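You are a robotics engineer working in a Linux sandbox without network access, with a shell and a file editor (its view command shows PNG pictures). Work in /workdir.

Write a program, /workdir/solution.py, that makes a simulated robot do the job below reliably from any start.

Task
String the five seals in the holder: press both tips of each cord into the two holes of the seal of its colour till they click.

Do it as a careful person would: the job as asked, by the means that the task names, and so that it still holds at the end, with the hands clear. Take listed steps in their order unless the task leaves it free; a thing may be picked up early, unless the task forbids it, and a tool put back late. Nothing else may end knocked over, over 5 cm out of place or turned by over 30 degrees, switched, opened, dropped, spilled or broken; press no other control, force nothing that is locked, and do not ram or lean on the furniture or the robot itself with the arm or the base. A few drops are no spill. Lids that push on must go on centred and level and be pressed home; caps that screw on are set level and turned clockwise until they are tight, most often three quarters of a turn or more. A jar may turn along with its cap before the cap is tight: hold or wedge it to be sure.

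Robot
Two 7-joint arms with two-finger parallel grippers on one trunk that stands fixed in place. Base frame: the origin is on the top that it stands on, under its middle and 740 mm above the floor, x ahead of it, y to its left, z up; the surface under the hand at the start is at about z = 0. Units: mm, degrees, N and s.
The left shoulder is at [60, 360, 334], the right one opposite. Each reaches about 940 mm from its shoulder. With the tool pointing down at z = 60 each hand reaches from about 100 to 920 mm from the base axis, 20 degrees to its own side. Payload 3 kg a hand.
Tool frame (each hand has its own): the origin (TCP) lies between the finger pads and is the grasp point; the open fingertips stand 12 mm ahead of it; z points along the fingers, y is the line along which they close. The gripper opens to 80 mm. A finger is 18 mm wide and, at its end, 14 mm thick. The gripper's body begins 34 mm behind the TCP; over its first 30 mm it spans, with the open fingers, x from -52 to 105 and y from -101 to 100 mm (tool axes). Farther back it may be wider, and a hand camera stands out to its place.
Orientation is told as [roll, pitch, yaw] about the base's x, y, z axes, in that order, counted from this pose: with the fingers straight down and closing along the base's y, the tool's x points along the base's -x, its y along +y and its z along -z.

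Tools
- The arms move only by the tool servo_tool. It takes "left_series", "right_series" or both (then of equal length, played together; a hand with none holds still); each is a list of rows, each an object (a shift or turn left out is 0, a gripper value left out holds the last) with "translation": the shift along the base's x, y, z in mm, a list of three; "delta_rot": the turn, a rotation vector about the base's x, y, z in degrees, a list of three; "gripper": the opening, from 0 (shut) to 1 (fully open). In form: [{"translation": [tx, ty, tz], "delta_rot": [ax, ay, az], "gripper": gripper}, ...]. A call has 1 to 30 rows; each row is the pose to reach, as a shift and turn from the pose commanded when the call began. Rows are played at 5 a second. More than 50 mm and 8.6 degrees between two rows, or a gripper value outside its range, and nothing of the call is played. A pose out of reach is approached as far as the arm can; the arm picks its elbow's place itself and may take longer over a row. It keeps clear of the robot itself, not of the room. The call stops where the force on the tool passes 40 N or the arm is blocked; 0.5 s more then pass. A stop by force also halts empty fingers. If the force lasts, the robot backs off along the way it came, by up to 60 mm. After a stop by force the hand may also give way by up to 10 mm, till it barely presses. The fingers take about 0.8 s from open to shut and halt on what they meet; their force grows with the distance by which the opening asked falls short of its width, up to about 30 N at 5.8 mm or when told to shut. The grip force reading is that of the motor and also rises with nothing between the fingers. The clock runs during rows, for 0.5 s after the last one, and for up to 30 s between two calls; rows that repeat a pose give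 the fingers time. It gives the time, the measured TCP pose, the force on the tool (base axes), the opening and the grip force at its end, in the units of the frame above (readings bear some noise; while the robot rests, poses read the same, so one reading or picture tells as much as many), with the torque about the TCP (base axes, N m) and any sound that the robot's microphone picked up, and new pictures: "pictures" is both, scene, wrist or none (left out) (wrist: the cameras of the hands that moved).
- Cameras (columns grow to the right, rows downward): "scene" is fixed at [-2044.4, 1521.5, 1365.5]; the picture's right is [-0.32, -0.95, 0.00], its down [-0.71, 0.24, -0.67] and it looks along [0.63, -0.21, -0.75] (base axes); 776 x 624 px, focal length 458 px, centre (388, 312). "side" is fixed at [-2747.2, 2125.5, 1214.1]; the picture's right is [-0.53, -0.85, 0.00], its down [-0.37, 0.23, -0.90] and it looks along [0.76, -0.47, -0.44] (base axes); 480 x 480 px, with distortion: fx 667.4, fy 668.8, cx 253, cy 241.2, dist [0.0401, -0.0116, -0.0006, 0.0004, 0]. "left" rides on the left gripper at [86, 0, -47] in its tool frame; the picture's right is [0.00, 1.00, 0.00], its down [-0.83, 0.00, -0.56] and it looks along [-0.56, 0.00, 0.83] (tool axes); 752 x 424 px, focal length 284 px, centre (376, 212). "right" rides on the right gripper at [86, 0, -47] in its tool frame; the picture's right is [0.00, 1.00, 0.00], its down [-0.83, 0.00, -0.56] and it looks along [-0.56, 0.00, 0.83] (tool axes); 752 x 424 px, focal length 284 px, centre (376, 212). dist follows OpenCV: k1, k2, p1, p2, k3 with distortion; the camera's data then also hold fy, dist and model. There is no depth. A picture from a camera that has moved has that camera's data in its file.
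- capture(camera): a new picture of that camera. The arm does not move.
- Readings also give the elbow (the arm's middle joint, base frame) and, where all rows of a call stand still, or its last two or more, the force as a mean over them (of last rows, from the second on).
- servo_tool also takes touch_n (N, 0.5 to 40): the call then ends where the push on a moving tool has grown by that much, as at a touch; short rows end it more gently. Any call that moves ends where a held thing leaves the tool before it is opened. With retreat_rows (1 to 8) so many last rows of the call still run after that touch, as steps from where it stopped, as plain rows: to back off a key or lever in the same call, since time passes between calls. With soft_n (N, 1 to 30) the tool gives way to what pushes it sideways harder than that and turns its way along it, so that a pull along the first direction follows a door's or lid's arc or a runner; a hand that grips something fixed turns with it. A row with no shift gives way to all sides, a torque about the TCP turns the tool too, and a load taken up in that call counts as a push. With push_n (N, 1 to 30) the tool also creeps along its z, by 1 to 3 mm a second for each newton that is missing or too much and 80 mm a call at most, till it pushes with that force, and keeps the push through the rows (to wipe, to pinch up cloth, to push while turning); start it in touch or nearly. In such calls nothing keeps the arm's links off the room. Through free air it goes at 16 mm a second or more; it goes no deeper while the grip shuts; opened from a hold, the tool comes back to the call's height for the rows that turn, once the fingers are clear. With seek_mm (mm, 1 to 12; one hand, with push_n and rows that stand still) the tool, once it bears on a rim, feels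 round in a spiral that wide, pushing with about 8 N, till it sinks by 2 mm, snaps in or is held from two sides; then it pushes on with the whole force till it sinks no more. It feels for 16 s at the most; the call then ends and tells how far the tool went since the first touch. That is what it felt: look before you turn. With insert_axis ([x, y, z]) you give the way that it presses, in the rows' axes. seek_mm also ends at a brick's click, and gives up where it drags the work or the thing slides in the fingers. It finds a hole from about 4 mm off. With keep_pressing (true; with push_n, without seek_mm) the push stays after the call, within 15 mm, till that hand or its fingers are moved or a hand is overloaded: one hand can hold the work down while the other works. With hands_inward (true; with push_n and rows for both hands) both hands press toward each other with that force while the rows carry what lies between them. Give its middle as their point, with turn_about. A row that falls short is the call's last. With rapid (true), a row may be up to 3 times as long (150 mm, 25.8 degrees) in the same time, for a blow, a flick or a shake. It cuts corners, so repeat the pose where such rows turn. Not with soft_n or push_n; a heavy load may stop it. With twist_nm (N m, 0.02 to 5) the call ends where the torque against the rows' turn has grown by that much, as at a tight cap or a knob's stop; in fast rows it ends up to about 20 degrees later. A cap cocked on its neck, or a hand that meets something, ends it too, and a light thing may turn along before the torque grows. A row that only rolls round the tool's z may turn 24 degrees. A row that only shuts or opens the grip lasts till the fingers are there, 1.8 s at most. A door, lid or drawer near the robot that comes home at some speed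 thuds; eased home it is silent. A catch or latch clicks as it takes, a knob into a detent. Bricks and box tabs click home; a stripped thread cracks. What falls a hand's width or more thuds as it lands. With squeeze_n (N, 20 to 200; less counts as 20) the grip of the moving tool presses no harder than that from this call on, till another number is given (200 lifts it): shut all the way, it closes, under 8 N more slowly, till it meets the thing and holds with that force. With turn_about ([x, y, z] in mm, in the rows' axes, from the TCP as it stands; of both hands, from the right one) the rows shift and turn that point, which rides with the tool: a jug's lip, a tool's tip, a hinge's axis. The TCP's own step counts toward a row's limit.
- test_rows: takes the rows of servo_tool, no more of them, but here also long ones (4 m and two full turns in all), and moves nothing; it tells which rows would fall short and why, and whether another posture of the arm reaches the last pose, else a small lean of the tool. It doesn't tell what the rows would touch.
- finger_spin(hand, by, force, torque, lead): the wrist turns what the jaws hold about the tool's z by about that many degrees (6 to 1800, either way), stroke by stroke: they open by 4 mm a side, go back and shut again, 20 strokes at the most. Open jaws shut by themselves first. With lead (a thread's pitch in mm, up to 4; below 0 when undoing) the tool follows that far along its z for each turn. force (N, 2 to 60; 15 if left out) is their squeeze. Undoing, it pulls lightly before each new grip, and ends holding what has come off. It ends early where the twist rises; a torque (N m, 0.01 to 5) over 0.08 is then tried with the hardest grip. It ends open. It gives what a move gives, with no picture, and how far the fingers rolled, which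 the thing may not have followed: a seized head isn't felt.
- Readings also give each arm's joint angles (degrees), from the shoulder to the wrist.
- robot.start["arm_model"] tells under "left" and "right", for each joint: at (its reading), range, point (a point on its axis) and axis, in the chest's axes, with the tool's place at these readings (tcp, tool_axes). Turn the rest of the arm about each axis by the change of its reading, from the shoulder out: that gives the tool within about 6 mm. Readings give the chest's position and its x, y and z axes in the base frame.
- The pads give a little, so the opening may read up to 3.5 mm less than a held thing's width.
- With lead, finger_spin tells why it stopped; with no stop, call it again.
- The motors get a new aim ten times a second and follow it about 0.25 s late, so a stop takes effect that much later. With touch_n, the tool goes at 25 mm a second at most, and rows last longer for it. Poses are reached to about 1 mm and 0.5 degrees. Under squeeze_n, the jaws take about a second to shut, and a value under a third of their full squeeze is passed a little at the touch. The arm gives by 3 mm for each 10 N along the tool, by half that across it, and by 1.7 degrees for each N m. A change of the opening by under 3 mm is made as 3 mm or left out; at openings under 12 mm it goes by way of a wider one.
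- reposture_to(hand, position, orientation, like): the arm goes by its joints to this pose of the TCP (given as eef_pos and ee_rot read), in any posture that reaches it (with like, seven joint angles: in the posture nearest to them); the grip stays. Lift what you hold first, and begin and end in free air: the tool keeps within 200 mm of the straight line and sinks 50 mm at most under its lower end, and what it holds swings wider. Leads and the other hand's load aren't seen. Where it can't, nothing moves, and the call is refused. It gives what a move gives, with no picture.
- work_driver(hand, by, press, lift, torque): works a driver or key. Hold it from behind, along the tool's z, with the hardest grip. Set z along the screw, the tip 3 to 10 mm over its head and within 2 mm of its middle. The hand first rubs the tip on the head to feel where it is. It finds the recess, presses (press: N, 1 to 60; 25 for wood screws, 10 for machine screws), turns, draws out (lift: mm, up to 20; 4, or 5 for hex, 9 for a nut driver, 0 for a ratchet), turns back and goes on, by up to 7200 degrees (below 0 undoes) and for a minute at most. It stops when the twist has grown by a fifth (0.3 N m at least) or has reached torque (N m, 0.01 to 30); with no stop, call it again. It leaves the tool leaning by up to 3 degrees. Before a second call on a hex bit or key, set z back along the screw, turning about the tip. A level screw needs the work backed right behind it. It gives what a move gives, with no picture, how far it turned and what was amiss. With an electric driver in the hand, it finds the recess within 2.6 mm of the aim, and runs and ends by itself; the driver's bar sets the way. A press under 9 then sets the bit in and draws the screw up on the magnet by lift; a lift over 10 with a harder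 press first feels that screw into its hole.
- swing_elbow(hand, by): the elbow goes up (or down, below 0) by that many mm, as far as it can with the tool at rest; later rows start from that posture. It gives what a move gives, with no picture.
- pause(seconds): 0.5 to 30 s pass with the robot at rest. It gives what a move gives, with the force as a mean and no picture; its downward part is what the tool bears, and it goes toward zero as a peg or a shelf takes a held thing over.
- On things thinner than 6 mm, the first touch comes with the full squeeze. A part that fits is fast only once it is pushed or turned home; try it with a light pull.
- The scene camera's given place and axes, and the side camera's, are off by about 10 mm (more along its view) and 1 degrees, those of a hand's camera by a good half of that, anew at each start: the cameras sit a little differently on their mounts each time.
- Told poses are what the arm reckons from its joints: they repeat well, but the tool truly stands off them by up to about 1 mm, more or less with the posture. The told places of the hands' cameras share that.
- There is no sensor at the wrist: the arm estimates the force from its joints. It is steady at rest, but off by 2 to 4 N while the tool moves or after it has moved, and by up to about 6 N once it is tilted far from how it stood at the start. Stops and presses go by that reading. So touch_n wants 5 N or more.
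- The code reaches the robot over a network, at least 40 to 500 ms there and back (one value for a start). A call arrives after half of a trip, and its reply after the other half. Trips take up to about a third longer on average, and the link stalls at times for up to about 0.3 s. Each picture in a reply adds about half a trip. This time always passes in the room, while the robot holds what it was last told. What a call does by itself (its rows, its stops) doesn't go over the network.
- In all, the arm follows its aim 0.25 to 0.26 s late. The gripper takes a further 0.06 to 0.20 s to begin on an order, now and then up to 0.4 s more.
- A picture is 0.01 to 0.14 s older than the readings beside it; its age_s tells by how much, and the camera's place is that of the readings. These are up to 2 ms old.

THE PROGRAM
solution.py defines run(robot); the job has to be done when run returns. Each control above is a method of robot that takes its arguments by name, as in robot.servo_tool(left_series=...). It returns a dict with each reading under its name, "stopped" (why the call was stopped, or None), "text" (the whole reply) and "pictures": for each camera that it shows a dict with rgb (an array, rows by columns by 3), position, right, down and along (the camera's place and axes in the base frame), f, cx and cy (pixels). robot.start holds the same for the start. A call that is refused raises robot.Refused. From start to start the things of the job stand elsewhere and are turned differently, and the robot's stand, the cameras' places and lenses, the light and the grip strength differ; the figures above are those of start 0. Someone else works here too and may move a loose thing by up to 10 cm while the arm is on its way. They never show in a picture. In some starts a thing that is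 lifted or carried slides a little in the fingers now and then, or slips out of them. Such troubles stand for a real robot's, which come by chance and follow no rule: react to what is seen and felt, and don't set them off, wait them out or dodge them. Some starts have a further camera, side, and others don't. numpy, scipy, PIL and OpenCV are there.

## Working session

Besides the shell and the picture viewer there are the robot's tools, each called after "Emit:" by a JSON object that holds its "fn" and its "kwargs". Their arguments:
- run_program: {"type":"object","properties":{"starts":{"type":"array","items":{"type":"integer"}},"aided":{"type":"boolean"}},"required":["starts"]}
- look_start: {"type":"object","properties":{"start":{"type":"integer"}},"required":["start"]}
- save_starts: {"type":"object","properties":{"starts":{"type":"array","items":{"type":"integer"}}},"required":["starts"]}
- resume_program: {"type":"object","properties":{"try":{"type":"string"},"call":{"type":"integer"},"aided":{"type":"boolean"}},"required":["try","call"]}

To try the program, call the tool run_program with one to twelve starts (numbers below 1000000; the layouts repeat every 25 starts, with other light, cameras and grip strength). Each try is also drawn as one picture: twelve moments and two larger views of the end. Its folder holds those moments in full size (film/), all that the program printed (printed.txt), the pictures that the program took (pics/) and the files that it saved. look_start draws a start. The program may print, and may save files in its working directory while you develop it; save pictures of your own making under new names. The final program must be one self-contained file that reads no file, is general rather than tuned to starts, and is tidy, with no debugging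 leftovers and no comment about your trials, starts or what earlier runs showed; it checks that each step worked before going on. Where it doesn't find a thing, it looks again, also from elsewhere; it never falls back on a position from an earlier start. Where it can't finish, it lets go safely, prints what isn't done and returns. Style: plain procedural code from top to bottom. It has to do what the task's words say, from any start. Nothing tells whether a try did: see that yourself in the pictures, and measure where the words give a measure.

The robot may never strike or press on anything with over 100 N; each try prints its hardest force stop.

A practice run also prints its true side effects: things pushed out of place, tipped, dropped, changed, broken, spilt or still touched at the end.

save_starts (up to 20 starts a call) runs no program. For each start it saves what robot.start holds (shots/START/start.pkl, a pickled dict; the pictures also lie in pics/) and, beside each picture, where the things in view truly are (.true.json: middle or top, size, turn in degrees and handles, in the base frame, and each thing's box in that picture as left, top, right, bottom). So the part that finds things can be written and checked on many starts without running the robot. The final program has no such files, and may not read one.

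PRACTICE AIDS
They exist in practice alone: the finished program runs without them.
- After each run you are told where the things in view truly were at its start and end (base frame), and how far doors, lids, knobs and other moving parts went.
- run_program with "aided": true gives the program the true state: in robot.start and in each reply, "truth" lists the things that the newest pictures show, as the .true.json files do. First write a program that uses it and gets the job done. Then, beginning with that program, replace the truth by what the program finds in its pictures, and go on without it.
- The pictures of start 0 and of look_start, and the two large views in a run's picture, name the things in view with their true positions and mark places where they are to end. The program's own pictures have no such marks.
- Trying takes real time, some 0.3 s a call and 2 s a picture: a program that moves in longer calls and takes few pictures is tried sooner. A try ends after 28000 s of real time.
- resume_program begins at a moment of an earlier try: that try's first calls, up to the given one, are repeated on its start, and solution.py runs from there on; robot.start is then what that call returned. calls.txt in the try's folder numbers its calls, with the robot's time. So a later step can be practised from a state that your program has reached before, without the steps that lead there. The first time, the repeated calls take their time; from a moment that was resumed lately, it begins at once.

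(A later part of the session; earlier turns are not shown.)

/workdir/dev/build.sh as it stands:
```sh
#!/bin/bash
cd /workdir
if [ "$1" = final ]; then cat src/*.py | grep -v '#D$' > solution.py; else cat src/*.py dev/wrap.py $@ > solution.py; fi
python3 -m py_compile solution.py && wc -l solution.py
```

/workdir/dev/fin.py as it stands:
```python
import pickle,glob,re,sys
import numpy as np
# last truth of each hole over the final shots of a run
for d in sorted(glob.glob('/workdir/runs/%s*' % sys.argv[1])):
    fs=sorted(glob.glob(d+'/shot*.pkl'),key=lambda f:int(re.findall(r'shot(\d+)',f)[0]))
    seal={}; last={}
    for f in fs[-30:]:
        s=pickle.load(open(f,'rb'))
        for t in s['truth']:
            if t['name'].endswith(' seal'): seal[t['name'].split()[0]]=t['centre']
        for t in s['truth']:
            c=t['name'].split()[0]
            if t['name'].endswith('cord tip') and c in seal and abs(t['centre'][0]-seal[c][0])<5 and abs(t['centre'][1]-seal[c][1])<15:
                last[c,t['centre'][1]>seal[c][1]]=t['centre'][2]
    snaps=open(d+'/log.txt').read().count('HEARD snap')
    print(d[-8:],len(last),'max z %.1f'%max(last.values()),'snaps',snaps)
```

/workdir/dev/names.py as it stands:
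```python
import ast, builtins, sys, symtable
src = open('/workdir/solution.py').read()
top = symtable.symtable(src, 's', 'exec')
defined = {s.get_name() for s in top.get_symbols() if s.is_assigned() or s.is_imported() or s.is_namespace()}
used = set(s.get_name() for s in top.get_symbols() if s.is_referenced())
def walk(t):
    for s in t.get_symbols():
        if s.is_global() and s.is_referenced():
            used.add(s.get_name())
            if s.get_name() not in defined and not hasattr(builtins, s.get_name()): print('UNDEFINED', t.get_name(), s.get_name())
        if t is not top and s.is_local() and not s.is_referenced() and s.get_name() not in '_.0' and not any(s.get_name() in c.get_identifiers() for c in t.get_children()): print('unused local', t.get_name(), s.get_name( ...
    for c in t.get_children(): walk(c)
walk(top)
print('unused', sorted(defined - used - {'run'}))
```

```bash
cd /workdir && cat src/70_act.py src/80_run.py
```

```text
# ---------------------------------------------------------------- handling a tip

def near_views(job, plan):
    """A posture and a tool place near a plan's hover from which its tip is in plain sight, from two sides.

    The fingers keep out of the loops of the strung seals, which they could hook on the way."""
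    hand, tip, hover = plan.hand, plan.tip, plan.place + plan.lift
    turn, length, rise = np.mgrid[0:360:45, 0:76:25, 0:91:30].reshape(3, -1)
    shifts = length[:, None] * heading(azimuth_of(plan.axes[:, 1]) + turn) + rise[:, None] * UP
    q = shifted(hand, np.tile(plan.hover, (len(shifts), 1)), shifts)
    gap = np.minimum(clearances(hand, q, surroundings(job, hand), plan.opening).min(1), 2 * joint_room(q).min(1))
    shot = SimpleNamespace(**dict(vars(job.last_shot[hand]), place=hover, axes=plan.axes, opening=plan.opening))
    marks, eyes = tip.centre + np.outer([-14, -5, 5, 16], tip.way), camera_of(shot)[0] + shifts
    from_edges = cv2.distanceTransform(np.pad(in_sight(shot)[1:-1, 1:-1], 1), cv2.DIST_L2, 3)
    sight_lines = marks + (eyes[:, None] - marks) * np.linspace(0.05, 0.8, 25)[:, None, None, None]
    margin = np.minimum(sampled(shot, from_edges, marks - shifts[:, None]).min(1),
                        3 * distance_to(job_solids(job) + mast_solids(), sight_lines).min((0, 2)))
    from_loops = distance_to(loop_solids(job, tip.colour), hover + shifts)
    merit = (1.5 * np.minimum(gap, 14) + 1.5 * np.clip(margin, 0, 16) + 0.6 * np.minimum(from_loops, 22)
             - 1000 * ((gap < 5) | (margin < 2)))
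    sights, away = unit(eyes - tip.centre), np.linalg.norm(shifts, axis=1)
    spread = np.degrees(np.arccos(np.clip(sights @ sights.T, -1, 1)))
    merits = (merit - away / 16)[:, None] + merit - away / 8 + 1.5 * np.minimum(spread, 20) - 1000 * (spread < 12)
    if merits.max() < -500:
        raise Setback('there is no room to look at the tip')
    first, second = np.unravel_index(merits.argmax(), merits.shape)
    log('views', shifts[first], shifts[second], margin[[first, second]], round(spread[first, second]))  #D
    return q[first], hover + shifts[second]


def lift_force(job):
    return job.now[job.hand + '_wrist_force'][2]


def bear_down(job, force, floor, step=1.5):
    """Lowers the tool step by step toward a place, till it is there or meets a force, or till a click is heard.

    The arm also gives sideways under a load; each step makes up for that, as a tip that leans would jam."""
    for _ in range(25):
        place = pose(job, job.hand)[0]
        if job.clicked or lift_force(job) > force or place[2] < floor[2]:
            break
        reply = play(job, job.hand, [{'translation': [*np.clip(floor - place, -0.9, 0.9)[:2], -step]}])
        job.trace = getattr(job, 'trace', '') + ' %.1f:%.0f' % (pose(job, job.hand)[0][2] - floor[2], lift_force(job))  #D
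        job.drift = 'd%s f%s' % ((pose(job, job.hand)[0] - floor)[:2], np.round(job.now[job.hand + '_wrist_force'][:2]))  #D
        if reply['stopped']:
            break


def shut_on(job, plan):
    """Sets the fingers down on both sides of a tip and shuts them; job.held then tells how it sits in them."""
    hand, tip, for_pressing = plan.hand, plan.tip, plan.grip is PRESS_GRIP
    if plan.lift[:2].any():
        log('sideways', plan.lift)  #D
        glide_freely(job, hand, plan.place + plan.lift * [1, 1, 0] + 14 * UP, plan.axes)
    glide_freely(job, hand, plan.place + 14 * UP, plan.axes)
    glide(job, hand, plan.place + (2.5 if for_pressing else 0.8) * UP, plan.axes, stride=2, touch_n=8)
    if for_pressing or plan.grip.bare:
        job.clicked = False
        bear_down(job, lift_force(job) + 3, plan.place - 1.8 * UP, 1.0)
    high = pose(job, hand)[0][2] - plan.place[2]
    under_tip = tip.centre[2] - finger_points(*pose(job, hand), 0)[:, 2].min()
    if high > 2.0 and (for_pressing or under_tip < 0.5):
        log('high', high, vars(job).pop('trace', ''))  #D
        raise Setback('something lies under the fingers')
    set_fingers(job, hand, 0)
    log('gripped', '%.1f' % high, pose(job, hand)[0] - plan.place, job.now[hand + '_opening'], vars(job).pop('trace', ''))  #D
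    if not plan.grip.bare and not BARREL_RADIUS < job.now[hand + '_opening'] < 2 * BARREL_RADIUS + 3:
        raise Setback(f'the fingers missed the {tip.colour} tip')
    place, axes = pose(job, hand)
    felt_bench = for_pressing and tip.centre[2] < 2 * BARREL_RADIUS
    job.held = in_hand(tip, place - felt_bench * min(high, 1.2) * UP, axes)
    job.held.grip = plan.grip


def check_grip(job):
    if job.now[job.hand + '_opening'] < BARREL_RADIUS and not job.held.grip.bare:
        raise Setback(f'the {job.held.colour} tip slipped out of the fingers')


def near_shots(job, plan):
    """Shots of a plan's tip: two with the hand held as for the grip, and then more from other sides."""
    with suppress(Setback):
        first, second = near_views(job, plan)
        travel(job, plan.hand, first)
        yield look(job, plan.hand)
        glide_freely(job, plan.hand, second, plan.axes)
        yield look(job, plan.hand)
    log('other views')  #D
    yield from islice(shots_round(job, plan.tip.centre), 4)


def get_ready(job, plan):
    take_turn(job, plan.hand)
    if abs(job.now[plan.hand + '_opening'] - plan.opening) > 3:
        set_fingers(job, plan.hand, plan.opening)


def measured_grip(job, step):
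    """Measures a step's tip from near by, and plans the grip anew."""
    plan = step.pick
    get_ready(job, plan)
    tip = locate_tip(job, near_shots(job, plan), plan.tip)
    if not tip:
        raise Setback(f'the {step.colour} tip is not where it was seen')
    skew = plan.grip.skew + (azimuth_of(plan.tip.way) - azimuth_of(tip.way) + 180) % 360 - 180
    unturned = SimpleNamespace(**dict(vars(plan.grip), skew=np.clip(skew, -52, 52)))
    plan.tip.centre, plan.tip.way = tip.centre, tip.way
    exact = plan_grip(job, plan.hand, tip, plan.grip, 2)
    if step.spots:
        exact = exact or plan_moving(job, [tip], CARRY_GRIPS, step.spots, [plan.hand]) or plan_grip(job, plan.hand, tip, unturned, 2)
    if not exact:
        raise Setback(f'the {step.colour} tip cannot be taken as it lies')
    return exact


def cord_grip(job, step):
    """Finds a grip on a step's bare cord, for when its tips cannot be taken."""
    job.pulls[step.colour] += 1
    if job.filled[step.colour]:
        step.spots = [nearer_seal(job, spot) for spot in step.spots]
    plan = plan_moving(job, handles_on_cord(job, step.colour), CORD_GRIPS, step.spots, HANDS)
    if not plan:
        raise Setback(f'the {step.colour} cord cannot be taken as it lies')
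    log('pinch', plan.hand, plan.tip.centre, plan.tip.way, tuple(vars(plan.grip).values())[:3], round(plan.cost, 1))  #D
    return plan


def pick_up(job, plan):
    """Grips a tip or a cord and lifts it."""
    hand = plan.hand
    get_ready(job, plan)
    turn = np.linalg.norm(rotvec(plan.axes @ pose(job, hand)[1].T))
    if turn < 15 and np.abs(plan.hover - joints(job, hand)).max() < 45 and can_glide(job, hand, plan.place + plan.lift, plan.axes):
        glide_freely(job, hand, plan.place + plan.lift, plan.axes)
    else:
        travel(job, hand, plan.hover)
    shut_on(job, plan)
    glide_freely(job, hand, plan.place + plan.lift)
    if plan.grip.bare or plan.lift[:2].any(): look(job, hand)  #D
    check_grip(job)


def corners_by_seal(job):
    """A way on which the wrist turns before the seal, where the cord is slack and hangs clear of the bench."""
    ahead = 65 if job.filled[job.held.colour] else 90
    return np.tile(job.holes[job.held.colour].mean(0) - ahead * job.back + 85 * UP, (2, 1))


def corners_aloft(job, start, end, height):
    """A way on which the whole cord is lifted off what it lies on, and comes down slantwise where there is room."""
    others = {colour: 1 for colour in COLOURS if colour != job.held.colour}

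    def crowding(place):
        cords = ink_under(job, place, 0, np.arange(-40.0, 41), np.arange(-40.0, 41), others)
        return cords + 0.5 * np.linalg.norm(place - start) + 10 * max(abs(place[1]) - 190, 0)

    middle = end + ((job.holder - end) @ job.back - 135) * job.back
    landing = min((middle + side * 125 * job.along for side in (1, -1)), key=crowding)
    return np.array([start, landing]) * [1, 1, 0] + height * UP


def carry(job, goal, corners):
    travel(job, job.hand, goal, corners)
    check_grip(job)


def lay_down(job, spots, aloft=0, draped=False):
    """Lays the held tip on the first of some spots that it can reach, without pulling at the cord's other end."""
    hand, held = job.hand, job.held
    plan = plan_laying(job, hand, held, held.grip, spots)
    if not plan:
        raise Setback(f'there is no place to lay the {held.colour} tip')
    log('lay', plan.spot.centre, round(azimuth_of(plan.spot.way)), round(plan.cost, 1), aloft, draped)  #D
    job.laid[held.colour].append(plan.spot.centre)
    start, end = pose(job, hand)[0], plan.place + plan.lift
    corners = (start + np.outer(ROUTE_SHARES[1:3], end - start)) * [1, 1, 0] + CARRY_HEIGHT * UP
    if job.filled[held.colour]:
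        if draped or np.abs(plan.hover - joints(job, hand)).max() > 60:
            corners = corners_by_seal(job)
        if draped:
            corners[0] = (start + 2 * job.holes[held.colour].mean(0)) / 3
            corners[:, 2] = 215
    elif aloft:
        corners = corners_aloft(job, start, end, aloft)
    carry(job, plan.hover, corners)
    if not held.grip.bare:
        glide_freely(job, hand, plan.place + 0.25 * plan.lift, plan.axes)
    glide(job, hand, plan.place, stride=2, touch_n=7)
    set_fingers(job, hand, max(NARROW, job.now[hand + '_opening'] + 8))
    job.held = None
    glide(job, hand, pose(job, hand)[0] + 14 * UP)
    set_fingers(job, hand, WIDE)
    glide_freely(job, hand, plan.place + PICK_LIFT if can_glide(job, hand, plan.place + PICK_LIFT, plan.axes) else end)


def sinks_in(job, mouth):
    """Lowers the held tip from a little over a tool place, and presses it in till it clicks or the grip gives.

    A pin in its hole goes on sinking as the force grows; one that stands beside the hole does not."""
    unloaded = min(lift_force(job), 4)
    glide(job, job.hand, mouth + 1.5 * UP)
    depths = []
    for force in (5.5, 13):
        bear_down(job, unloaded + force, mouth - 4 * UP)
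        depths.append(mouth[2] - pose(job, job.hand)[0][2])
    log('probe', '%.0f' % unloaded, vars(job).pop('trace', ''))  #D
    if depths[1] > min(depths[0] + 0.8, 2.2):
        bear_down(job, unloaded + 28, np.append(pose(job, job.hand)[0][:2], mouth[2] - PIN_DEPTH - 1.5))
        log('pushed', job.clicked, job.drift, vars(job).pop('trace', ''))  #D
    return job.clicked or mouth[2] - pose(job, job.hand)[0][2] > min(depths[0] + 2.5, 3.3)


def enter_hole(job, plan):
    """Feels for a hole with the held tip's pin, nearer and farther than it seems to lie, and presses the tip into it."""
    hand, held = job.hand, job.held
    pin, forward = plan.axes @ (held.centre + TIP_END * held.way), np.cross(plan.axes[:, 1], UP)
    mouth = job.holes[held.colour][plan.hole] - pin
    job.clicked = False
    for ahead in PROBES:
        glide_freely(job, hand, mouth + ahead * forward + 4 * UP, plan.axes, stride=6)
        aside = seal_shift(job, look(job, hand), held.colour)
        log('above', ahead, 0, job.holes[held.colour][plan.hole] + aside, truth(job, SimpleNamespace(colour=held.colour, centre=pose(job, hand)[0] + pin + 14.5 * UP)))  #D
        if sinks_in(job, mouth + ahead * forward + aside):
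            play(job, hand, [{'translation': [0, 0, rise]} for rise in (-1, -1, 2)])
            job.holes[held.colour] = job.holes[held.colour] + ahead * forward / 2 + aside
            return
        play(job, hand, [{'translation': [0, 0, 6 + 0.25 * lift_force(job)]}])
    glide(job, hand, plan.place + plan.lift)
    raise Setback(f'the {held.colour} tip did not find its hole')


def press_tail(job, hole):
    """Drives home a tip that stands half way in its hole: the fingers, upright and shut round the cord, bear on it."""
    hand = job.hand
    facing = pose(job, hand)[1]
    for lean, swing in product((0, -10, -20, -30, -45), (0, 12, -12)):
        axes = leaning(azimuth_of(facing[:, 0]) + swing, lean)
        home = hole + (TIP_SHOULDER - TIP_TAIL) * UP - axes @ [min(-lean / 6, 7.5), 0, 12]
        if fingers_fit(job, home, axes, NARROW) and can_glide(job, hand, home + 5 * UP, axes):
            glide(job, hand, home + 10 * UP, axes)
            glide(job, hand, home + 8.5 * UP, axes)
            if np.linalg.norm(pose(job, hand)[0] - home - 8.5 * UP) < 1.8:
                break
    else:
        return
    set_fingers(job, hand, 2 * CORD_RADIUS + 1.4)
    unloaded = min(lift_force(job), 4)
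    bear_down(job, unloaded + 5, home - 4 * UP)
    play(job, hand, [{'translation': [0, 0, 2]}])
    set_fingers(job, hand, 0)
    look(job, hand)  #D
    log('tail', lean, swing, pose(job, hand)[0] - home, vars(job).pop('trace', ''), truth(job, SimpleNamespace(colour=job.colour, centre=hole + 5.5 * UP)), job.now[hand + '_opening'])  #D
    bear_down(job, unloaded + 30, home - 4 * UP)
    look(job, hand)  #D
    log('tailed', job.clicked, job.drift, vars(job).pop('trace', ''), truth(job, SimpleNamespace(colour=job.colour, centre=hole + 5.5 * UP)), job.now[hand + '_opening'])  #D
    play(job, hand, [{'translation': [0, 0, np.clip(0.2 * lift_force(job), 0.5, 5)]}])
    set_fingers(job, hand, NARROW)


def draw_back(job):
    """Draws the fingers out from under the cord of a standing tip before they rise: a tug would unseat the tip."""
    hand = job.hand
    axes = pose(job, hand)[1]
    away = heading(azimuth_of(axes[:, 0]))
    for choices in ([(32, 12), (25, 20), (12, 22)], [(25, 30), (14, 30), (0, 30)], [(7, 50), (0, 35), (0, 15)]):
        places = [pose(job, hand)[0] + back * away + rise * UP for back, rise in choices]
        glide(job, hand, next((place for place in places if can_glide(job, hand, place, axes)), places[-1]), stride=8)
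        if choices[0][1] == 50: log('drawn', round((pose(job, hand)[0] - job.holes[job.colour].mean(0)) @ away)); look(job, hand)  #D


def finish_press(job, colour, k):
    for _ in range(2):
        if not job.clicked:
            press_tail(job, job.holes[colour][k])
    if not job.clicked:
        job.unheard.add((colour, k))
    draw_back(job)


def press_home(job):
    """Presses the held tip into its seal till it clicks, and lets go of it."""
    hand, held = job.hand, job.held
    check_held(job, [look(job, hand)])
    plan = plan_press(job, hand, held)
    if not plan:
        raise Setback(f'the {held.colour} seal is out of reach')
    log('press', plan.hole, round(azimuth_of(plan.axes[:, 0])), round(plan.merit))  #D
    job.colour = held.colour  #D
    carry(job, plan.hover, corners_by_seal(job))
    shots = [look(job, hand)]
    for rise in (34, 48):
        glide_freely(job, hand, plan.place + rise * UP, plan.axes)
        shots.append(look(job, hand))
        if slide_in(shots, held)[1] > 0.8:
            break
    check_held(job, *combinations(shots, 2))
    enter_hole(job, plan)
    set_fingers(job, hand, NARROW)
    job.held = None
    job.filled[held.colour].append(plan.hole)
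    job.seen_home.discard(held.colour)
    finish_press(job, held.colour, plan.hole)


def press_again(job, colour, k):
    """Comes down on a tip that stands out of its hole, and drives it home."""
    hole = job.holes[colour][k]
    job.colour = colour  #D
    plans = [reach(job, hand, hole + 42 * UP, leaning(azimuth_of(side * job.along) + swing, 0), NARROW, PRESS_LIFT)
             for swing, side, hand in product((0, 25, -25), (1, -1), HANDS)]
    plan = max(filter(None, plans), default=None,
               key=lambda plan: plan.merit + 8 * (plan.hand == job.hand) - 15 * abs(plan.axes[:, 0] @ job.back))
    if not plan:
        raise Setback(f'the {colour} seal is out of reach')
    get_ready(job, plan)
    travel(job, plan.hand, plan.hover)
    glide(job, plan.hand, plan.place, plan.axes, stride=5, touch_n=12)
    job.clicked = False
    finish_press(job, colour, k)


def recover(job):
    """Lays down what the hand still holds, opens it and takes it off the bench."""
    hand = job.hand
    if job.held and job.now[hand + '_opening'] > 2 * CORD_RADIUS:
        try:
            lay_down(job, list(islice(resting_spots(job, job.held.colour, HANDS, None), 20)))
        except Setback:
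            glide(job, hand, pose(job, hand)[0] - 15 * UP, stride=3, touch_n=6)
    job.held = None
    set_fingers(job, hand, max(NARROW, job.now[hand + '_opening'] + 4))
    place = pose(job, hand)[0]
    if place[2] < 50:
        glide(job, hand, np.append(place[:2], 58))
    set_fingers(job, hand, NARROW)


# ---------------------------------------------------------------- the job

def new_job(robot):
    """What is known at the start: till they are seen, the holder and the chart may stand anywhere along the bench."""
    things = {'holder': [box([280, 0, 0], [60, 300, SEAL_TOP + 4])], 'seals': [], 'wall': end_wall_solids(90),
              'chart': chart_solids(np.array([310.0, 0, 0]), 0, 420) + [box([540, 0, 0], [100, 420, 182])]}
    return SimpleNamespace(robot=robot, now=dict(robot.start), hand=None, held=None, things=things, board=[],
                           mount={hand: np.zeros(6) for hand in HANDS}, holes={}, tips={}, ink=None, missed=[], last_shot={},
                           barred={hand: [] for hand in HANDS},
                           grid=level_grid(MAP_MIDDLE, MAP_HALF, BARREL_RADIUS, 1), dice=np.random.default_rng(0),
                           filled={colour: [] for colour in COLOURS}, laid={colour: [] for colour in COLOURS},
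                           setbacks=dict.fromkeys(COLOURS, 0), pulls=dict.fromkeys(COLOURS, 0),
                           clicked=False, popped=False, gaping=set(), unheard=set(), seen_home=set())


def hindrance(job, colour):
    """How much speaks for leaving a cord till later: a loose cord lies on it, or its loop would hang over other tips."""
    covered = any(over - under > PLAIN_CROSSING for over, under in crossings(job, colour))
    beneath = sum(under_loops(job, [colour], tip.centre) for other in open_colours(job) if other != colour for tip in job.tips[other])
    return 30 * covered + 8 * min(beneath, 2) * (not job.filled[colour])


def choose_step(job, colours, current):
    """Stays with the cord in hand as long as that goes well; else takes the one that is easiest and safest to do."""
    steps = [plan_step(job, current)] if current in colours else []
    if not steps or not steps[0] or max(steps[0].trouble, hindrance(job, current)) > 12:
        steps += [plan_step(job, colour) for colour in colours if colour != current]
    steps = [step for step in steps if step]
    if len(steps) > 1: log('choices', [(step.colour, round(step.cost, 1), hindrance(job, step.colour)) for step in steps])  #D
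    return min(steps, key=lambda step: step.cost + hindrance(job, step.colour) + 3 * job.setbacks[step.colour], default=None)


def do_step(job, step):
    """Carries a step out, or leaves things safe for another try; tells whether it worked."""
    attempts = [(step.pick.tip.centre, step.pick.grip)] if step.pick else []
    try:
        pick_up(job, measured_grip(job, step) if step.pick else cord_grip(job, step))
        if step.spots:
            lay_down(job, step.spots, step.aloft, step.draped)
        else:
            press_home(job)
        return True
    except Setback as setback:
        print(f'Trying again: {setback}.')
        job.setbacks[step.colour] += 1
        job.missed += attempts
        recover(job)
        return False


def doubtful_colours(job):
    """The seals to look at from the side: where a hole shows or no click was heard, and in the end all of them."""
    return [colour for colour in COLOURS if job.filled[colour] and job.setbacks[colour] < 2 * MOST_SETBACKS
            and (colour in dict(job.gaping | job.unheard) or not (open_colours(job) or colour in job.seen_home))]


def check_seating(job, colour):
    """Looks whether the tips in a seal are home, presses again those that are not, and takes back those that are gone."""
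    fits = side_fits(job, colour)
    doubts = {k: ((colour, k) in job.gaping) * (1 + job.popped) + ((colour, k) in job.unheard) for k in fits}
    gone = [k for k, fit in fits.items() if max(fit) < (0.7 + 0.3 * min(doubts[k], 2)) * TIP_FIT]
    proud = [k for k, (home, out) in fits.items() if out > home + PROUD_LEAD and k not in gone]
    job.unheard -= {(colour, k) for k in fits}
    job.seen_home.discard(colour)
    if fits and not gone and not proud:
        job.seen_home.add(colour)
    if colour not in job.seen_home or colour in dict(job.gaping):
        job.setbacks[colour] += 2
    for k in gone:
        print(f'Trying again: a {colour} tip is not in its hole.')
        job.filled[colour].remove(k)
    for k in proud:
        print(f'Trying again: a {colour} tip is not home.')
        try:
            press_again(job, colour, k)
        except Setback as setback:
            print(f'Trying again: {setback}.')


def string_seals(job):
    current, at_a_loss = None, 0
    for _ in range(MOST_STEPS):
        survey(job, [current] if current in open_colours(job) else open_colours(job))
        doubtful = doubtful_colours(job)
        for colour in doubtful:
            check_seating(job, colour)
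        if doubtful:
            continue
        if not open_colours(job):
            return
        step = choose_step(job, open_colours(job), current)
        if step:
            current, at_a_loss = step.colour, 0
            log('STEP', current, 'pull' if not step.pick else 'move' if step.spots else 'press', *([step.pick.hand, step.pick.tip.centre, tuple(vars(step.pick.grip).values())[:3]] if step.pick else []), round(step.trouble, 1))  #D
            if not do_step(job, step) and job.setbacks[current] % 3 == 0:
                current = None
        elif at_a_loss < 2:
            current, at_a_loss = None, at_a_loss + 1
            take_turn(job, OTHER[job.hand])
        else:
            raise Setback('no loose tip can be taken')


def clear_hands(job):
    for hand in HANDS:
        try:
            set_fingers(job, hand, WIDE)
            park(job, hand)
        except Setback as setback:
            print(f'The {hand} arm stays where it is: {setback}.')


def report(job):
    undone = [f'{2 - len(job.filled[colour])} {colour} tip(s) not in the seal' for colour in COLOURS if len(job.filled[colour]) < 2]
    undone += [f'{colour} tips not seen to be home' for colour in COLOURS if len(job.filled[colour]) == 2 and colour not in job.seen_home]
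    print('Not done: ' + '; '.join(undone) + '.' if undone else 'All five seals are strung.')


def run(robot):
    job = new_job(robot)
    try:
        for hand in reversed(HANDS):
            shots = calibrate(job, hand)
        place_chart(job, shots[::2])
        string_seals(job)
    except Setback as setback:
        print(f'Giving up: {setback}.')
    clear_hands(job)
    report(job)
```

```bash
cd /workdir && awk '{c=substr($2,2)+0; if ((c>=115&&c<=160)||(c>=840&&c<=960)) print}' runs/029_start503/log.txt | cut -c1-260
```

```text
 198 c118 open oo oo oo oo oo
 198 c118 survey 0 wh(146,-211,-130)(109,-92,150)
 198 c118 STEP white press right [109.7 -92.5   4. ] (45, 0, 0) 0
 200 c119 views [37.5 65.   0. ] [0. 0. 0.] [38.  15.5] 26
 209 c126 other views
 220 c132 fit [111.5 -92.1   4.1] 153 -1 T-me [-1.5 -0.9 -0.1] yaw 62.0 tilt 90
 237 c143 STOPPED servo_tool stopped in row 1 (right hand): the force on the tool passed its limit at 46 N (the reading [22.6, 22.0, 33.5, 162.0, 80.2, 32.7, 1.6] [120.3, -96.6, 15.4] [-0.6, -2.3, 0.0] [-0.04, 0.14, -0.01] s are from after the stop); the comma
 239 c143 gripped -0.1 [ 0.4 -0.2  0.2] 6.7  3.4:2 2.3:1 1.7:3 1.7:5
 242 c146 held 0.5 0.5 brass 1.00 T-me [-0.6 -0.7  0.7] yaw 62.0 tilt 90
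 242 c146 press 0 40 48
 255 c155 held -0.25 0.25 brass 1.00 T-me [-0.6  0.2  0.1] yaw 17.0 tilt 1
 258 c158 holes [ 272.2 -129.9   54.2] -0.2 [[271.0, -130.0, 31.0]]
 258 c158 above 0 0 [ 272.2 -140.3   54.2] T-me [-0.6  0.2  0.3] yaw 17.0 tilt 1
1247 c844 fit [133.  171.2   3.7] -179 -3 T-me [-1.  -1.2  0.3] yaw 90.0 tilt 90
1253 c848 gripped 0.4 [-0.3 -0.3  0.3] 6.7 
1255 c849 lay [133.2  99.9   4. ] 155 0.0 0.0 False
1272 c861 open -o -- oo -- --
1272 c861 survey 0 re(132,99,150)
1272 c861 STEP red press right [132.4  99.5   4. ] (45, 0, 0) 0
1274 c862 views [-37.5 -65.    0. ] [0. 0. 0.] [43.6 15.5] 27
1281 c868 fit [132.6 100.6   3.4] 156 0 T-me [-0.6 -1.6  0.6] yaw 65.0 tilt 90
1291 c876 gripped -0.0 [ 0.2 -0.6 -0. ] 6.7  3.0:1 1.9:0 1.8:3 1.8:7
1294 c879 held 0.0 0.5 brass 1.00 T-me [-0.7 -0.9 -0.2] yaw 65.0 tilt 90
1294 c879 press 1 56 33
1308 c888 held 0.25 0.25 brass 1.00 T-me [-0.8  0.3  0.2] yaw -12.0 tilt 1
1311 c891 holes [271.9 190.2  54.2] 0.2 [[271.0, 190.0, 31.0]]
1311 c891 above 0 0 [272.1 200.6  54.2] T-me [-1.7  0.2  0.1] yaw -12.0 tilt 1
1313 c894 HEARD pop
1314 c895 HEARD thud
1319 c899 probe 1  3.9:1 3.2:1 2.5:3 1.6:4 1.4:6 1.1:8 -0.2:10
1322 c903 HEARD snap
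1323 c903 pushed True d[0.1 0. ] f[ 1. -2.]  6.0:12 5.5:15 5.0:18 2.3:14
1332 c908 drawn 38
1343 c915 open X- -- oo -- --
1343 c915 survey 0 bl(190,-47,-149)(131,49,180)
1360 c925 gaps red right -138 133 2 [([0.3, 0.32], '[-1.1 20.3  0.3'), ([0.77, 0.6], '[-1.1 -0.6  0.3')]
1376 c935 gaps red right -42 108 4 [([0.38, 0.42], '[-1.1 20.3  0.3'), ([0.9, 0.65], '[-1.1 -0.6  0.3')]
1376 c935 PRINT Trying again: a red tip is not in its hole.
1383 c939 open o- -- oo -- --
1383 c939 survey 0 re(239,139,-80)
1383 c939 choices [('red', 20.3, 0), ('blue', 4.0, 0)]
1383 c939 STEP blue move right [189.7 -47.5   4. ] (0, 0, 0) 2.2
1387 c940 views [19.4 72.4 60. ] [-12.5  21.7  30. ] [79.2 43.8] 22
1395 c946 fit [189.9 -45.7   5.8] -150 -6 T-me [-0.9 -1.3 -1.8] yaw 118.0 tilt 90
1397 c947 sideways [-30.   -0.1  45. ]
1404 c951 gripped 1.4 [0.1 0.2 1.4] 6.7 
1407 c954 lay [119.6  90.2   4. ] -180 0.5 0.0 False
```

```bash
cd /workdir && awk '{c=substr($2,2)+0; if ((c>=1020&&c<=1075)||(c>=1185&&c<=1240)) print}' runs/029_start548/log.txt | cut -c1-260; echo; awk '{c=substr($2,2)+0; if ((c>=60&&c<=105)) print}' runs/029_start521/log.txt | cut -c1-260; cat dev/pic.py
```

```text
1392 c1020 open .- -- oo -- --
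1402 c1029 survey 3 bl(138,26,29)
1402 c1029 STEP blue move right [138.4  26.1   4. ] (0, 0, -45) 8.6
1404 c1030 views [-12.5  21.7  30. ] [ 12.5 -21.7   0. ] [96.8 22.7] 22
1413 c1037 other views
1418 c1041 fit [124.   20.9   3.8] 158 -2 T-me [-1.   0.1  0.2] yaw -112.0 tilt 90
1430 c1047 gripped 1.4 [ 0.2 -0.1  1.2] 6.7 
1431 c1048 lay [118.7  69.8   4. ] -180 0.0 270.0 False
1433 c1050 HEARD thud
1444 c1057 top 261
1453 c1063 open .- -- oo -- --
1453 c1063 survey 0 bl(123,69,180)(206,-47,119)
1453 c1063 STEP blue press right [123.  69.   4.] (45, 0, 0) 0
1455 c1064 views [ 0. 75.  0.] [0. 0. 0.] [44.  14.8] 25
1461 c1070 fit [124.4  70.3   4.2] 180 0 T-me [-0.4 -0.3 -0.2] yaw -91.0 tilt 90
1599 c1186 pushed False d[1.  0.3] f[ 1. -6.]  9.4:22 9.0:24 8.5:25 7.8:28 7.1:32
1615 c1200 tail 0 12 [0.7 0.4 5.6]  12.3:0 10.4:1 10.5:4 9.7:5 9.6:10 T-me [-0.3 -1.3  5.3] yaw -124.0 tilt 5 1.0
1621 c1208 HEARD snap
1623 c1210 tailed True d[ 0.1 -0.2] f[ 5. -2.]  9.5:7 9.3:12 9.1:14 8.7:16 8.1:18 7.7:21 5.5:18 4.1:20 T-me [-1.3 -1.3  0.3] yaw -124.0 tilt 6 1.0
1628 c1215 STOPPED servo_tool stopped in row 4 (right hand): the force on the tool passed its limit at 42 N (the reading [50.8, 18.7, 11.9, 128.3, -8.7, 36.0, -157.4] [305.5, 117.3, 122.4] [-1.7, -10.4, 1.6] [0.4, -0.07, -0.08] s are from after the stop); the 
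1630 c1215 drawn 51
1638 c1221 open .- -- -- -- --
1638 c1221 survey 0 re(168,223,0)
1638 c1221 STEP red move right [168. 223.   4.] (20, 180, 0) 9.1
1638 c1221 views [ -0. -75.  30.] [25. -0. 60.] [58.4 69.7] 24
1649 c1228 fit [167.7 223.7   4.6] 1 1 T-me [ 0.3 -0.7 -0.6] yaw 91.0 tilt 90
1655 c1232 gripped 0.7 [ 0.  -0.5  0.8] 6.7 
1657 c1233 lay [131.5 159.9   4. ] 155 2.5 0.0 False

 104 c65 open oo oo oo oo oo
 104 c65 survey 0 re(130,179,150)(151,71,-149)
 104 c65 choices [('red', 13.0, 38), ('gold', 13.1, 8), ('blue', 0, 16), ('green', 21.3, 46), ('white', 3.3, 38)]
 104 c65 STEP blue press right [204.  -93.5   4. ] (45, 0, 0) 0
 110 c66 views [-41.   28.7  30. ] [24.6  4.3  0. ] [28.4 13.9] 24
 119 c73 fit [202.8 -94.5   3.4] 10 -6 T-me [0.2 0.5 0.6] yaw -80.0 tilt 90
 129 c82 STOPPED servo_tool stopped in row 1 (right hand): the force on the tool passed its limit at 41 N (the reading [46.1, 20.5, 28.8, 163.4, -114.3, 54.0, -3.7] [193.7, -95.9, 15.0] [-0.8, -0.3, 0.4] [0.01, 0.21, 0.06] s are from after the stop); the comma
 130 c82 gripped -0.3 [ 0.1  0.2 -0.2] 9.4  3.2:-0 2.4:1 1.6:-2 1.5:2 1.5:6
 133 c85 held 0.75 1.75 brass 0.60 T-me [  1.2   2.  -44.5] yaw -80.0 tilt 90
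 133 c85 press 1 -40 48
 148 c98 held -7.0 0.5 brass 0.43 T-me [ -74.   -96.2 -110.3] yaw -80.0 tilt 90
 148 c98 PRINT Trying again: the blue tip sits badly in the fingers.
 148 c98 lay [131.8  -0.4   4. ] -180 0.0 0 False
import sys, glob, re, os, cv2, numpy as np
# pic.py run cols scale crop call...
run, cols, scale, crop = sys.argv[1], int(sys.argv[2]), float(sys.argv[3]), sys.argv[4]
d = '/workdir/runs/' + run if os.path.isdir('/workdir/runs/' + run) else glob.glob('/workdir/runs/%s*' % run)[0]
num = lambda f: int(re.findall(r'\d+', os.path.basename(f))[0])
shots = sorted(map(num, glob.glob(d + '/shot*.pkl')))
pics = sorted([f for f in glob.glob(d + '/pics/*.png') if num(f) > 0], key=num)
ims = []
for c in sys.argv[5:]:
    k = int(np.argmin([abs(s - int(c)) for s in shots]))
    im = cv2.imread(pics[k])
    if crop != '-':
        x0, y0, x1, y1 = map(int, crop.split(',')); im = im[y0:y1, x0:x1]
    im = cv2.resize(im, None, fx=scale, fy=scale, interpolation=cv2.INTER_CUBIC if scale > 1 else cv2.INTER_AREA)
    cv2.putText(im, 'c%d' % shots[k], (4, 16), 0, 0.5, (0, 255, 255), 1)
    ims.append(im)
while len(ims) % cols: ims.append(0 * ims[0])
cv2.imwrite('/tmp/v.png', np.vstack([np.hstack(ims[i:i + cols]) for i in range(0, len(ims), cols)]))
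```

```bash
cd /workdir && awk '{c=substr($2,2)+0; if ((c>=1080)) print}' runs/029_start503/log.txt | cut -c1-220; cat runs/029_start503/printed.txt | tail -8
```

```text
1578 c1081 probe 2  3.8:2 2.5:3 1.6:5 1.5:7 0.2:7 -0.2:11
1579 c1084 HEARD snap
1580 c1084 pushed True d[0.1 0.2] f[-2. -3.]  5.7:13 4.2:14 2.2:15
1589 c1089 drawn 80
1599 c1095 open o- -- -- -- --
1599 c1095 survey 0 re(239,137,-80)
1599 c1095 STEP red pull 16
1627 c1112 fit [238.5 137.7   6.2] -81 1 T-me [-0.5 -0.7 -2.2] yaw 9.0 tilt 90
1627 c1112 stretches 5 [([231.0, 171.0, 6.0], 2.2), ([228.0, 178.0, 6.0], 3.0), ([225.0, 187.0, 4.0], 3.9), ([222.0, 196.0, 2.0], 4.8), ([219.0, 207.0, 2.0], 5.9)]
1627 c1112 pinch right [227.8 178.    5.5] [ 0.4 -0.9  0.1] (0, 0, 55) 13.2
1632 c1114 sideways [-30.   -0.1  45. ]
1642 c1121 gripped 1.8 [ 0.7 -0.2  1.7] 1.0  4.1:2 3.8:3 3.6:5
1645 c1124 lay [146.5 167.   34. ] -170 0.0 270.0 False
1668 c1136 open o- -- -- -- --
1668 c1136 survey 0 re(119,150,50)
1668 c1136 STEP red move right [119.9 150.4   4. ] (20, 0, 0) 5.4
1672 c1137 views [-49.8  -4.4   0. ] [0. 0. 0.] [57.6 16.4] 20
1682 c1145 fit [119.3 153.    4.2] 44 -2 T-me [-0.3 -0.  -0.2] yaw 135.0 tilt 90
1689 c1149 gripped 0.9 [0.4 0.3 1.1] 6.7 
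1691 c1150 lay [133.1 199.8   4. ] 155 0.0 0.0 False
1712 c1164 open o- -- -- -- --
1712 c1164 survey 0 re(132,199,150)
1712 c1164 STEP red press right [132.5 199.    4. ] (45, 0, 0) 0
1714 c1165 views [ 12.9 -48.3   0. ] [0. 0. 0.] [34.  15.5] 19
1722 c1172 fit [132.2 200.7   4.6] 155 -1 T-me [-1.2 -0.7 -0.6] yaw -115.0 tilt 90
1733 c1181 gripped 0.1 [0.7 1.1 0.2] 6.7  3.3:-1 2.0:-2 1.9:2 1.9:2 1.9:5
1736 c1184 held 0.0 0.25 brass 1.00 T-me [-1.3 -0.5 -0.2] yaw -114.0 tilt 90
1736 c1184 press 0 -48 33
1749 c1193 held -0.25 0.25 brass 1.00 T-me [-0.1 -0.1 -0.5] yaw 62.0 tilt 1
1752 c1196 holes [272.1 190.1  54.2] 0.8 [[271.0, 189.0, 31.0]]
1752 c1196 above 0 0 [271.5 179.2  54.2] T-me [-0.9 -0.2 -0.8] yaw 62.0 tilt 0
1760 c1204 probe -1  4.5:1 3.6:4 2.8:4 1.8:9 1.6:10 0.5:10 0.3:13
1762 c1207 HEARD snap
1763 c1207 pushed True d[0.  0.1] f[-2. -3.]  6.0:15 4.3:13 2.0:14
1773 c1212 drawn 83
1781 c1218 open -- -- -- -- --
1781 c1218 survey 0 
1799 c1228 gaps red right -138 130 2 [([0.94, 0.71], '[-0.5 -0.1  0.3'), ([0.86, 0.6], '[-0.5 -0.2  0.')]
1815 c1238 gaps gold right -42 112 2 [([0.68, 0.78], '[ 1.1 -2.2  2.3'), ([0.82, 0.59], '[ 1.  -1.1  0.3')]
1831 c1248 gaps gold right -138 133 4 [([0.68, 0.79], '[ 1.1 -2.2  2.3'), ([0.75, 0.59], '[ 1.  -1.1  0.3')]
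1853 c1260 gaps gold left -158 112 6 [([0.65, 0.74], '[ 1.1 -2.2  2.3'), ([0.75, 0.61], '[ 1.  -1.1  0.3')]
1853 c1260 PRINT Trying again: a gold tip is not home.
1884 c1281 tail 0 0 [ 0.6 -0.6  2.9]  12.4:2 10.2:-2 8.7:1 7.6:0 7.1:3 6.7:5 6.6:7 T-me [ 1.1 -2.2  2.3] yaw -89.0 tilt 3 0.3
1897 c1294 tailed False d[0.5 0.3] f[ 4. -0.]  6.8:8 6.8:9 6.7:13 6.6:16 4.8:13 4.8:16 4.7:20 4.7:22 4.6:26 4.6:28 4.6:30 T-me [ 0.1 -2.2  0.3] yaw -89.0 tilt 2 0.3
1914 c1310 tail 0 0 [-0.  -0.1  1. ]  10.9:-2 9.3:-2 7.1:-1 6.2:-1 5.0:2 4.9:4 4.6:6 T-me [ 1.1 -2.2  0.3] yaw -89.0 tilt 2 0.0
1926 c1322 tailed False d[0.4 0.3] f[ 0. -2.]  4.9:7 4.8:9 4.7:13 4.7:15 4.6:19 4.5:21 4.5:24 4.5:27 4.5:29 4.4:33 T-me [ 1.1 -2.2  0.3] yaw -89.0 tilt 1 0.0
1935 c1327 drawn 57
1951 c1339 gaps blue right -42 133 2 [([0.95, 0.64], '[-0.1 -0.3  0.3'), ([0.83, 0.66], '[-0.2  0.8  0.3]')]
1963 c1348 gaps green right -42 133 2 [([0.94, 0.6], '[-1.   0.1  0.'), ([0.89, 0.64], '[-1.   0.1  0.')]
1974 c1357 gaps white right -42 133 2 [([0.55, 0.43], '[-1.  -0.9  0.'), ([0.5, 0.37], '[-1.  -1.   0.3]')]
1982 c1361 open -- -- -- -- --
1982 c1361 survey 0 
1998 c1371 gaps gold right -42 130 2 [([0.85, 0.6], '[ 0.1 -2.2  0.3'), ([0.74, 0.55], '[ 0.  -2.1  0.3')]
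2006 c1375 open -- -- -- -- --
2006 c1375 survey 0 
2013 c1378 PRINT All five seals are strung.
All five seals are strung.
```

```bash
cd /workdir && python3 dev/pic.py 029_start503 2 0.9 - 888 891 908 915 && ls runs/029_start503 | grep -v pkl
```

```text
calls.txt
film
film.png
log.txt
pics
printed.txt
solution.py
```

```bash
cd /workdir && python3 dev/fin.py 029; grep -n "HEARD\|STEP .* press" runs/029_start503/log.txt | cut -c1-90
```

```text
start501 8 max z 61.0 snaps 10
start503 10 max z 60.0 snaps 11
start505 8 max z 60.0 snaps 10
start507 10 max z 61.0 snaps 10
start508 10 max z 61.0 snaps 10
start509 10 max z 60.0 snaps 10
start511 10 max z 60.0 snaps 10
start512 10 max z 60.0 snaps 10
start519 10 max z 61.0 snaps 10
start520 10 max z 60.0 snaps 10
start521 10 max z 60.0 snaps 10
start548 10 max z 61.0 snaps 10
31: 198 c118 STEP white press right [109.7 -92.5   4. ] (45, 0, 0) 0
43: 268 c168 HEARD snap
48: 287 c179 STEP white press right [ 145.8 -210.8    4. ] (45, 0, 0) 0
58: 336 c220 HEARD snap
134: 717 c451 STEP gold press right [105. 129.   4.] (45, 0, 0) 0
144: 766 c493 HEARD snap
156: 822 c530 STEP gold press right [131. 170.   4.] (45, 0, 0) 0
169: 884 c584 HEARD snap
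183: 944 c621 STEP green press right [120. -90.   4.] (45, 0, 0) 0
193: 995 c662 HEARD snap
198:1015 c673 STEP green press right [132.  10.   4.] (45, 0, 0) 0
208:1061 c712 HEARD snap
231:1166 c782 STEP red press right [119. 130.   4.] (45, 0, 0) 0
241:1216 c824 HEARD snap
253:1272 c861 STEP red press right [132.4  99.5   4. ] (45, 0, 0) 0
262:1313 c894 HEARD pop
263:1314 c895 HEARD thud
265:1322 c903 HEARD snap
284:1425 c967 STEP blue press right [118.  93.   4.] (45, 0, 0) 0
294:1474 c1008 HEARD snap
306:1530 c1044 STEP blue press right [131.4   9.1   4. ] (45, 0, 0) 0
316:1579 c1084 HEARD snap
337:1712 c1164 STEP red press right [132.5 199.    4. ] (45, 0, 0) 0
347:1762 c1207 HEARD snap
```

View /tmp/v.png

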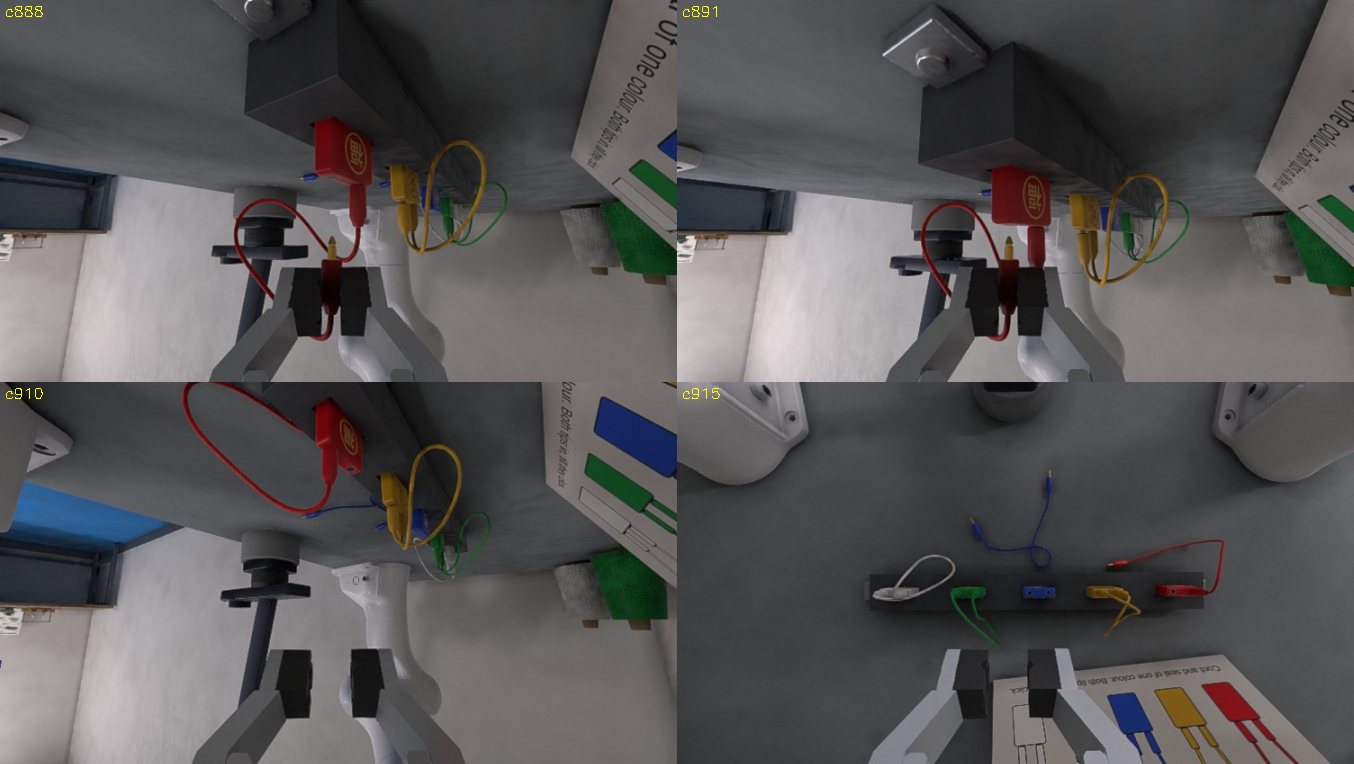

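```bash
cd /workdir && cp -r src /tmp/src029 && cat dev/sub.py && cat dev/wrap.py && dev/build.sh final && python3 dev/names.py; grep -n "#" solution.py | grep -v "# -----"; awk 'length>130' solution.py | wc -l; awk 'length>120' solution.py | wc -l
```

```text
def sub(f, a, b):
    f = '/workdir/' + f
    s = open(f).read(); assert s.count(a) == 1, (f, a, s.count(a)); open(f, 'w').write(s.replace(a, b))
def redef(f, name, text):
    import re
    f = '/workdir/' + f
    s = open(f).read()
    m = re.search(r'^def %s\(.*?(?=^\n\n|\Z)' % name, s, re.S | re.M)
    assert m, name
    end = m.end() + (2 if not text else 0)
    open(f, 'w').write(s[:m.start()] + text.lstrip('\n') + s[end:])


# ---- practice only
import pickle as _pk, time as _time, builtins as _b
np.set_printoptions(precision=1, suppress=True, linewidth=250, legacy='1.25')
_S = SimpleNamespace(job=None, n=0, truth=[], f=None, calls=0)
def log(*a):
    if _S.f is None: _S.f = open('log.txt', 'w')
    _b.print('%4d c%d' % (_S.job.now['time_s'], _S.calls), *a, file=_S.f, flush=True)
def print(*a):
    log('PRINT', *a)
    if not a[0].startswith('Trying'): _b.print(*a)
def truth(job, x):
    if isinstance(x, str):
        return [t['centre'] for t in _S.truth if t['name'] == x + ' seal']
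    T = [t for t in _S.truth if t['name'] == x.colour + ' cord tip']
    if not T: return ''
    t = min(T, key=lambda t: np.linalg.norm(t['centre'] - x.centre))
    return 'T-me %s yaw %s tilt %s' % (t['centre'] - x.centre, t.get('yaw'), t.get('tilt'))
class _R:
    def __init__(s, r): s.r = r; s.start = r.start; s.Refused = r.Refused
    def __getattr__(s, name):
        def call(**k):
            try: out = getattr(s.r, name)(**k)
            except s.Refused as e:
                log('REFUSED', name, str(e)[:30], k.get('hand'), joints(_S.job, k.get('hand', 'left')).round().tolist(), np.round(k.get('like', [])).tolist()); raise
            s_ = out.get('stopped'); _S.calls += 1
            if name == 'reposture_to' and _S.job.held: _S.top = max(getattr(_S, 'top', 0), out[k['hand'] + '_eef_pos'][2])
            elif getattr(_S, 'top', 0) and not _S.job.held:
                if _S.top > 170: log('top', round(_S.top))
                _S.top = 0
            if 'truth' in out: _S.truth = out['truth']
            if s_ and 'as much as was asked' not in s_: log('STOPPED', name, s_[:90], *[out.get(_S.job.hand + k) for k in ('_joint angles', '_eef_pos', '_wrist_force', '_ft_torque')], s_[90:400])
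            for key in out:
                if 'out of reach' in key: log('SHORT', str(out[key])[:150])
            if out.get('heard'): log('HEARD', out['heard'])
            if 'heard' not in out and any(w in out.get('text', '') for w in ('snap', 'pop', 'thud')): log('TEXTHEARD', out['text'][-200:])
            return out
        return call
_new_job, _look, _survey = new_job, look, survey
def new_job(robot):
    _S.job = _new_job(_R(robot)); return _S.job
def look(job, hand):
    shot = _look(job, hand)
    _pk.dump(dict({k: v for k, v in vars(shot).items() if k != 'rgb'}, truth=_S.truth, hand=hand, q=joints(job, hand), held=job.held), open('shot%03d.pkl' % _S.calls, 'wb'))
    return shot
def watch(job, what):
    if len(job.filled[job.colour]) + (what in ('pushed', 'opened')) < 2: return
    stale = [t['centre'] for t in _S.truth if t['name'] == job.colour + ' cord tip']
    look(job, job.hand)
    tips = [t['centre'] for t in _S.truth if t['name'] in (job.colour + ' cord tip', job.colour + ' seal', job.colour + ' cord')]
    log('watch', what, 'PROUD' * any(t[2] > 62 for t in _S.truth and [t['centre'] for t in _S.truth if t['name'] == job.colour + ' cord tip']), tips, stale)
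def _save(job, name):
    d = {k: v for k, v in vars(job).items() if k not in ('robot', 'grid', 'ink', 'last_shot', 'tips')}
    d['now'] = {k: v for k, v in job.now.items() if k not in ('pictures', 'text', 'arm_model')}
    _pk.dump(d, open(name + '%03d.pkl' % _S.calls, 'wb'))
def survey(job, colours):
    _save(job, 'job')
    return _survey(job, colours)
1890 solution.py
unused local arm_balls finger
unused local idle_arm_solids frames
unused local fast_colours but
unused local loop_gaps places
unused local plan_way least
unused local can_glide shift
unused local can_glide turn
unused local in_sight side
unused local holes_in soft
unused local seals_in across
unused local seals_in s
unused local misfit holes
unused local breaks_in azimuth
unused local thin_lines ink
unused local thin_lines brush
unused local cord_at colour
unused local cord_at points
unused local outline_gap centre
unused local outline_gap ring
unused local slide_in points
unused local standing_fits taper
unused local look_from setback
unused local check_seals spots
unused local side_fits shots
unused local open_colours job
unused local finger_points opening
unused local finger_points outline
unused local plan_moving grips
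unused local plan_moving hands
unused local crossings colour
unused local draw_back away
unused local press_again hole
unused local doubtful_colours job
unused local check_seating doubts
unused local report job
unused []
22:# The arms.
34:# The things of the job.  Places along a tip count from its middle toward the pin.
41:# A lying tip's pattern: places along and across it, each with a weight for its colour and one for brass.
52:# How the work is done.
20
52
```

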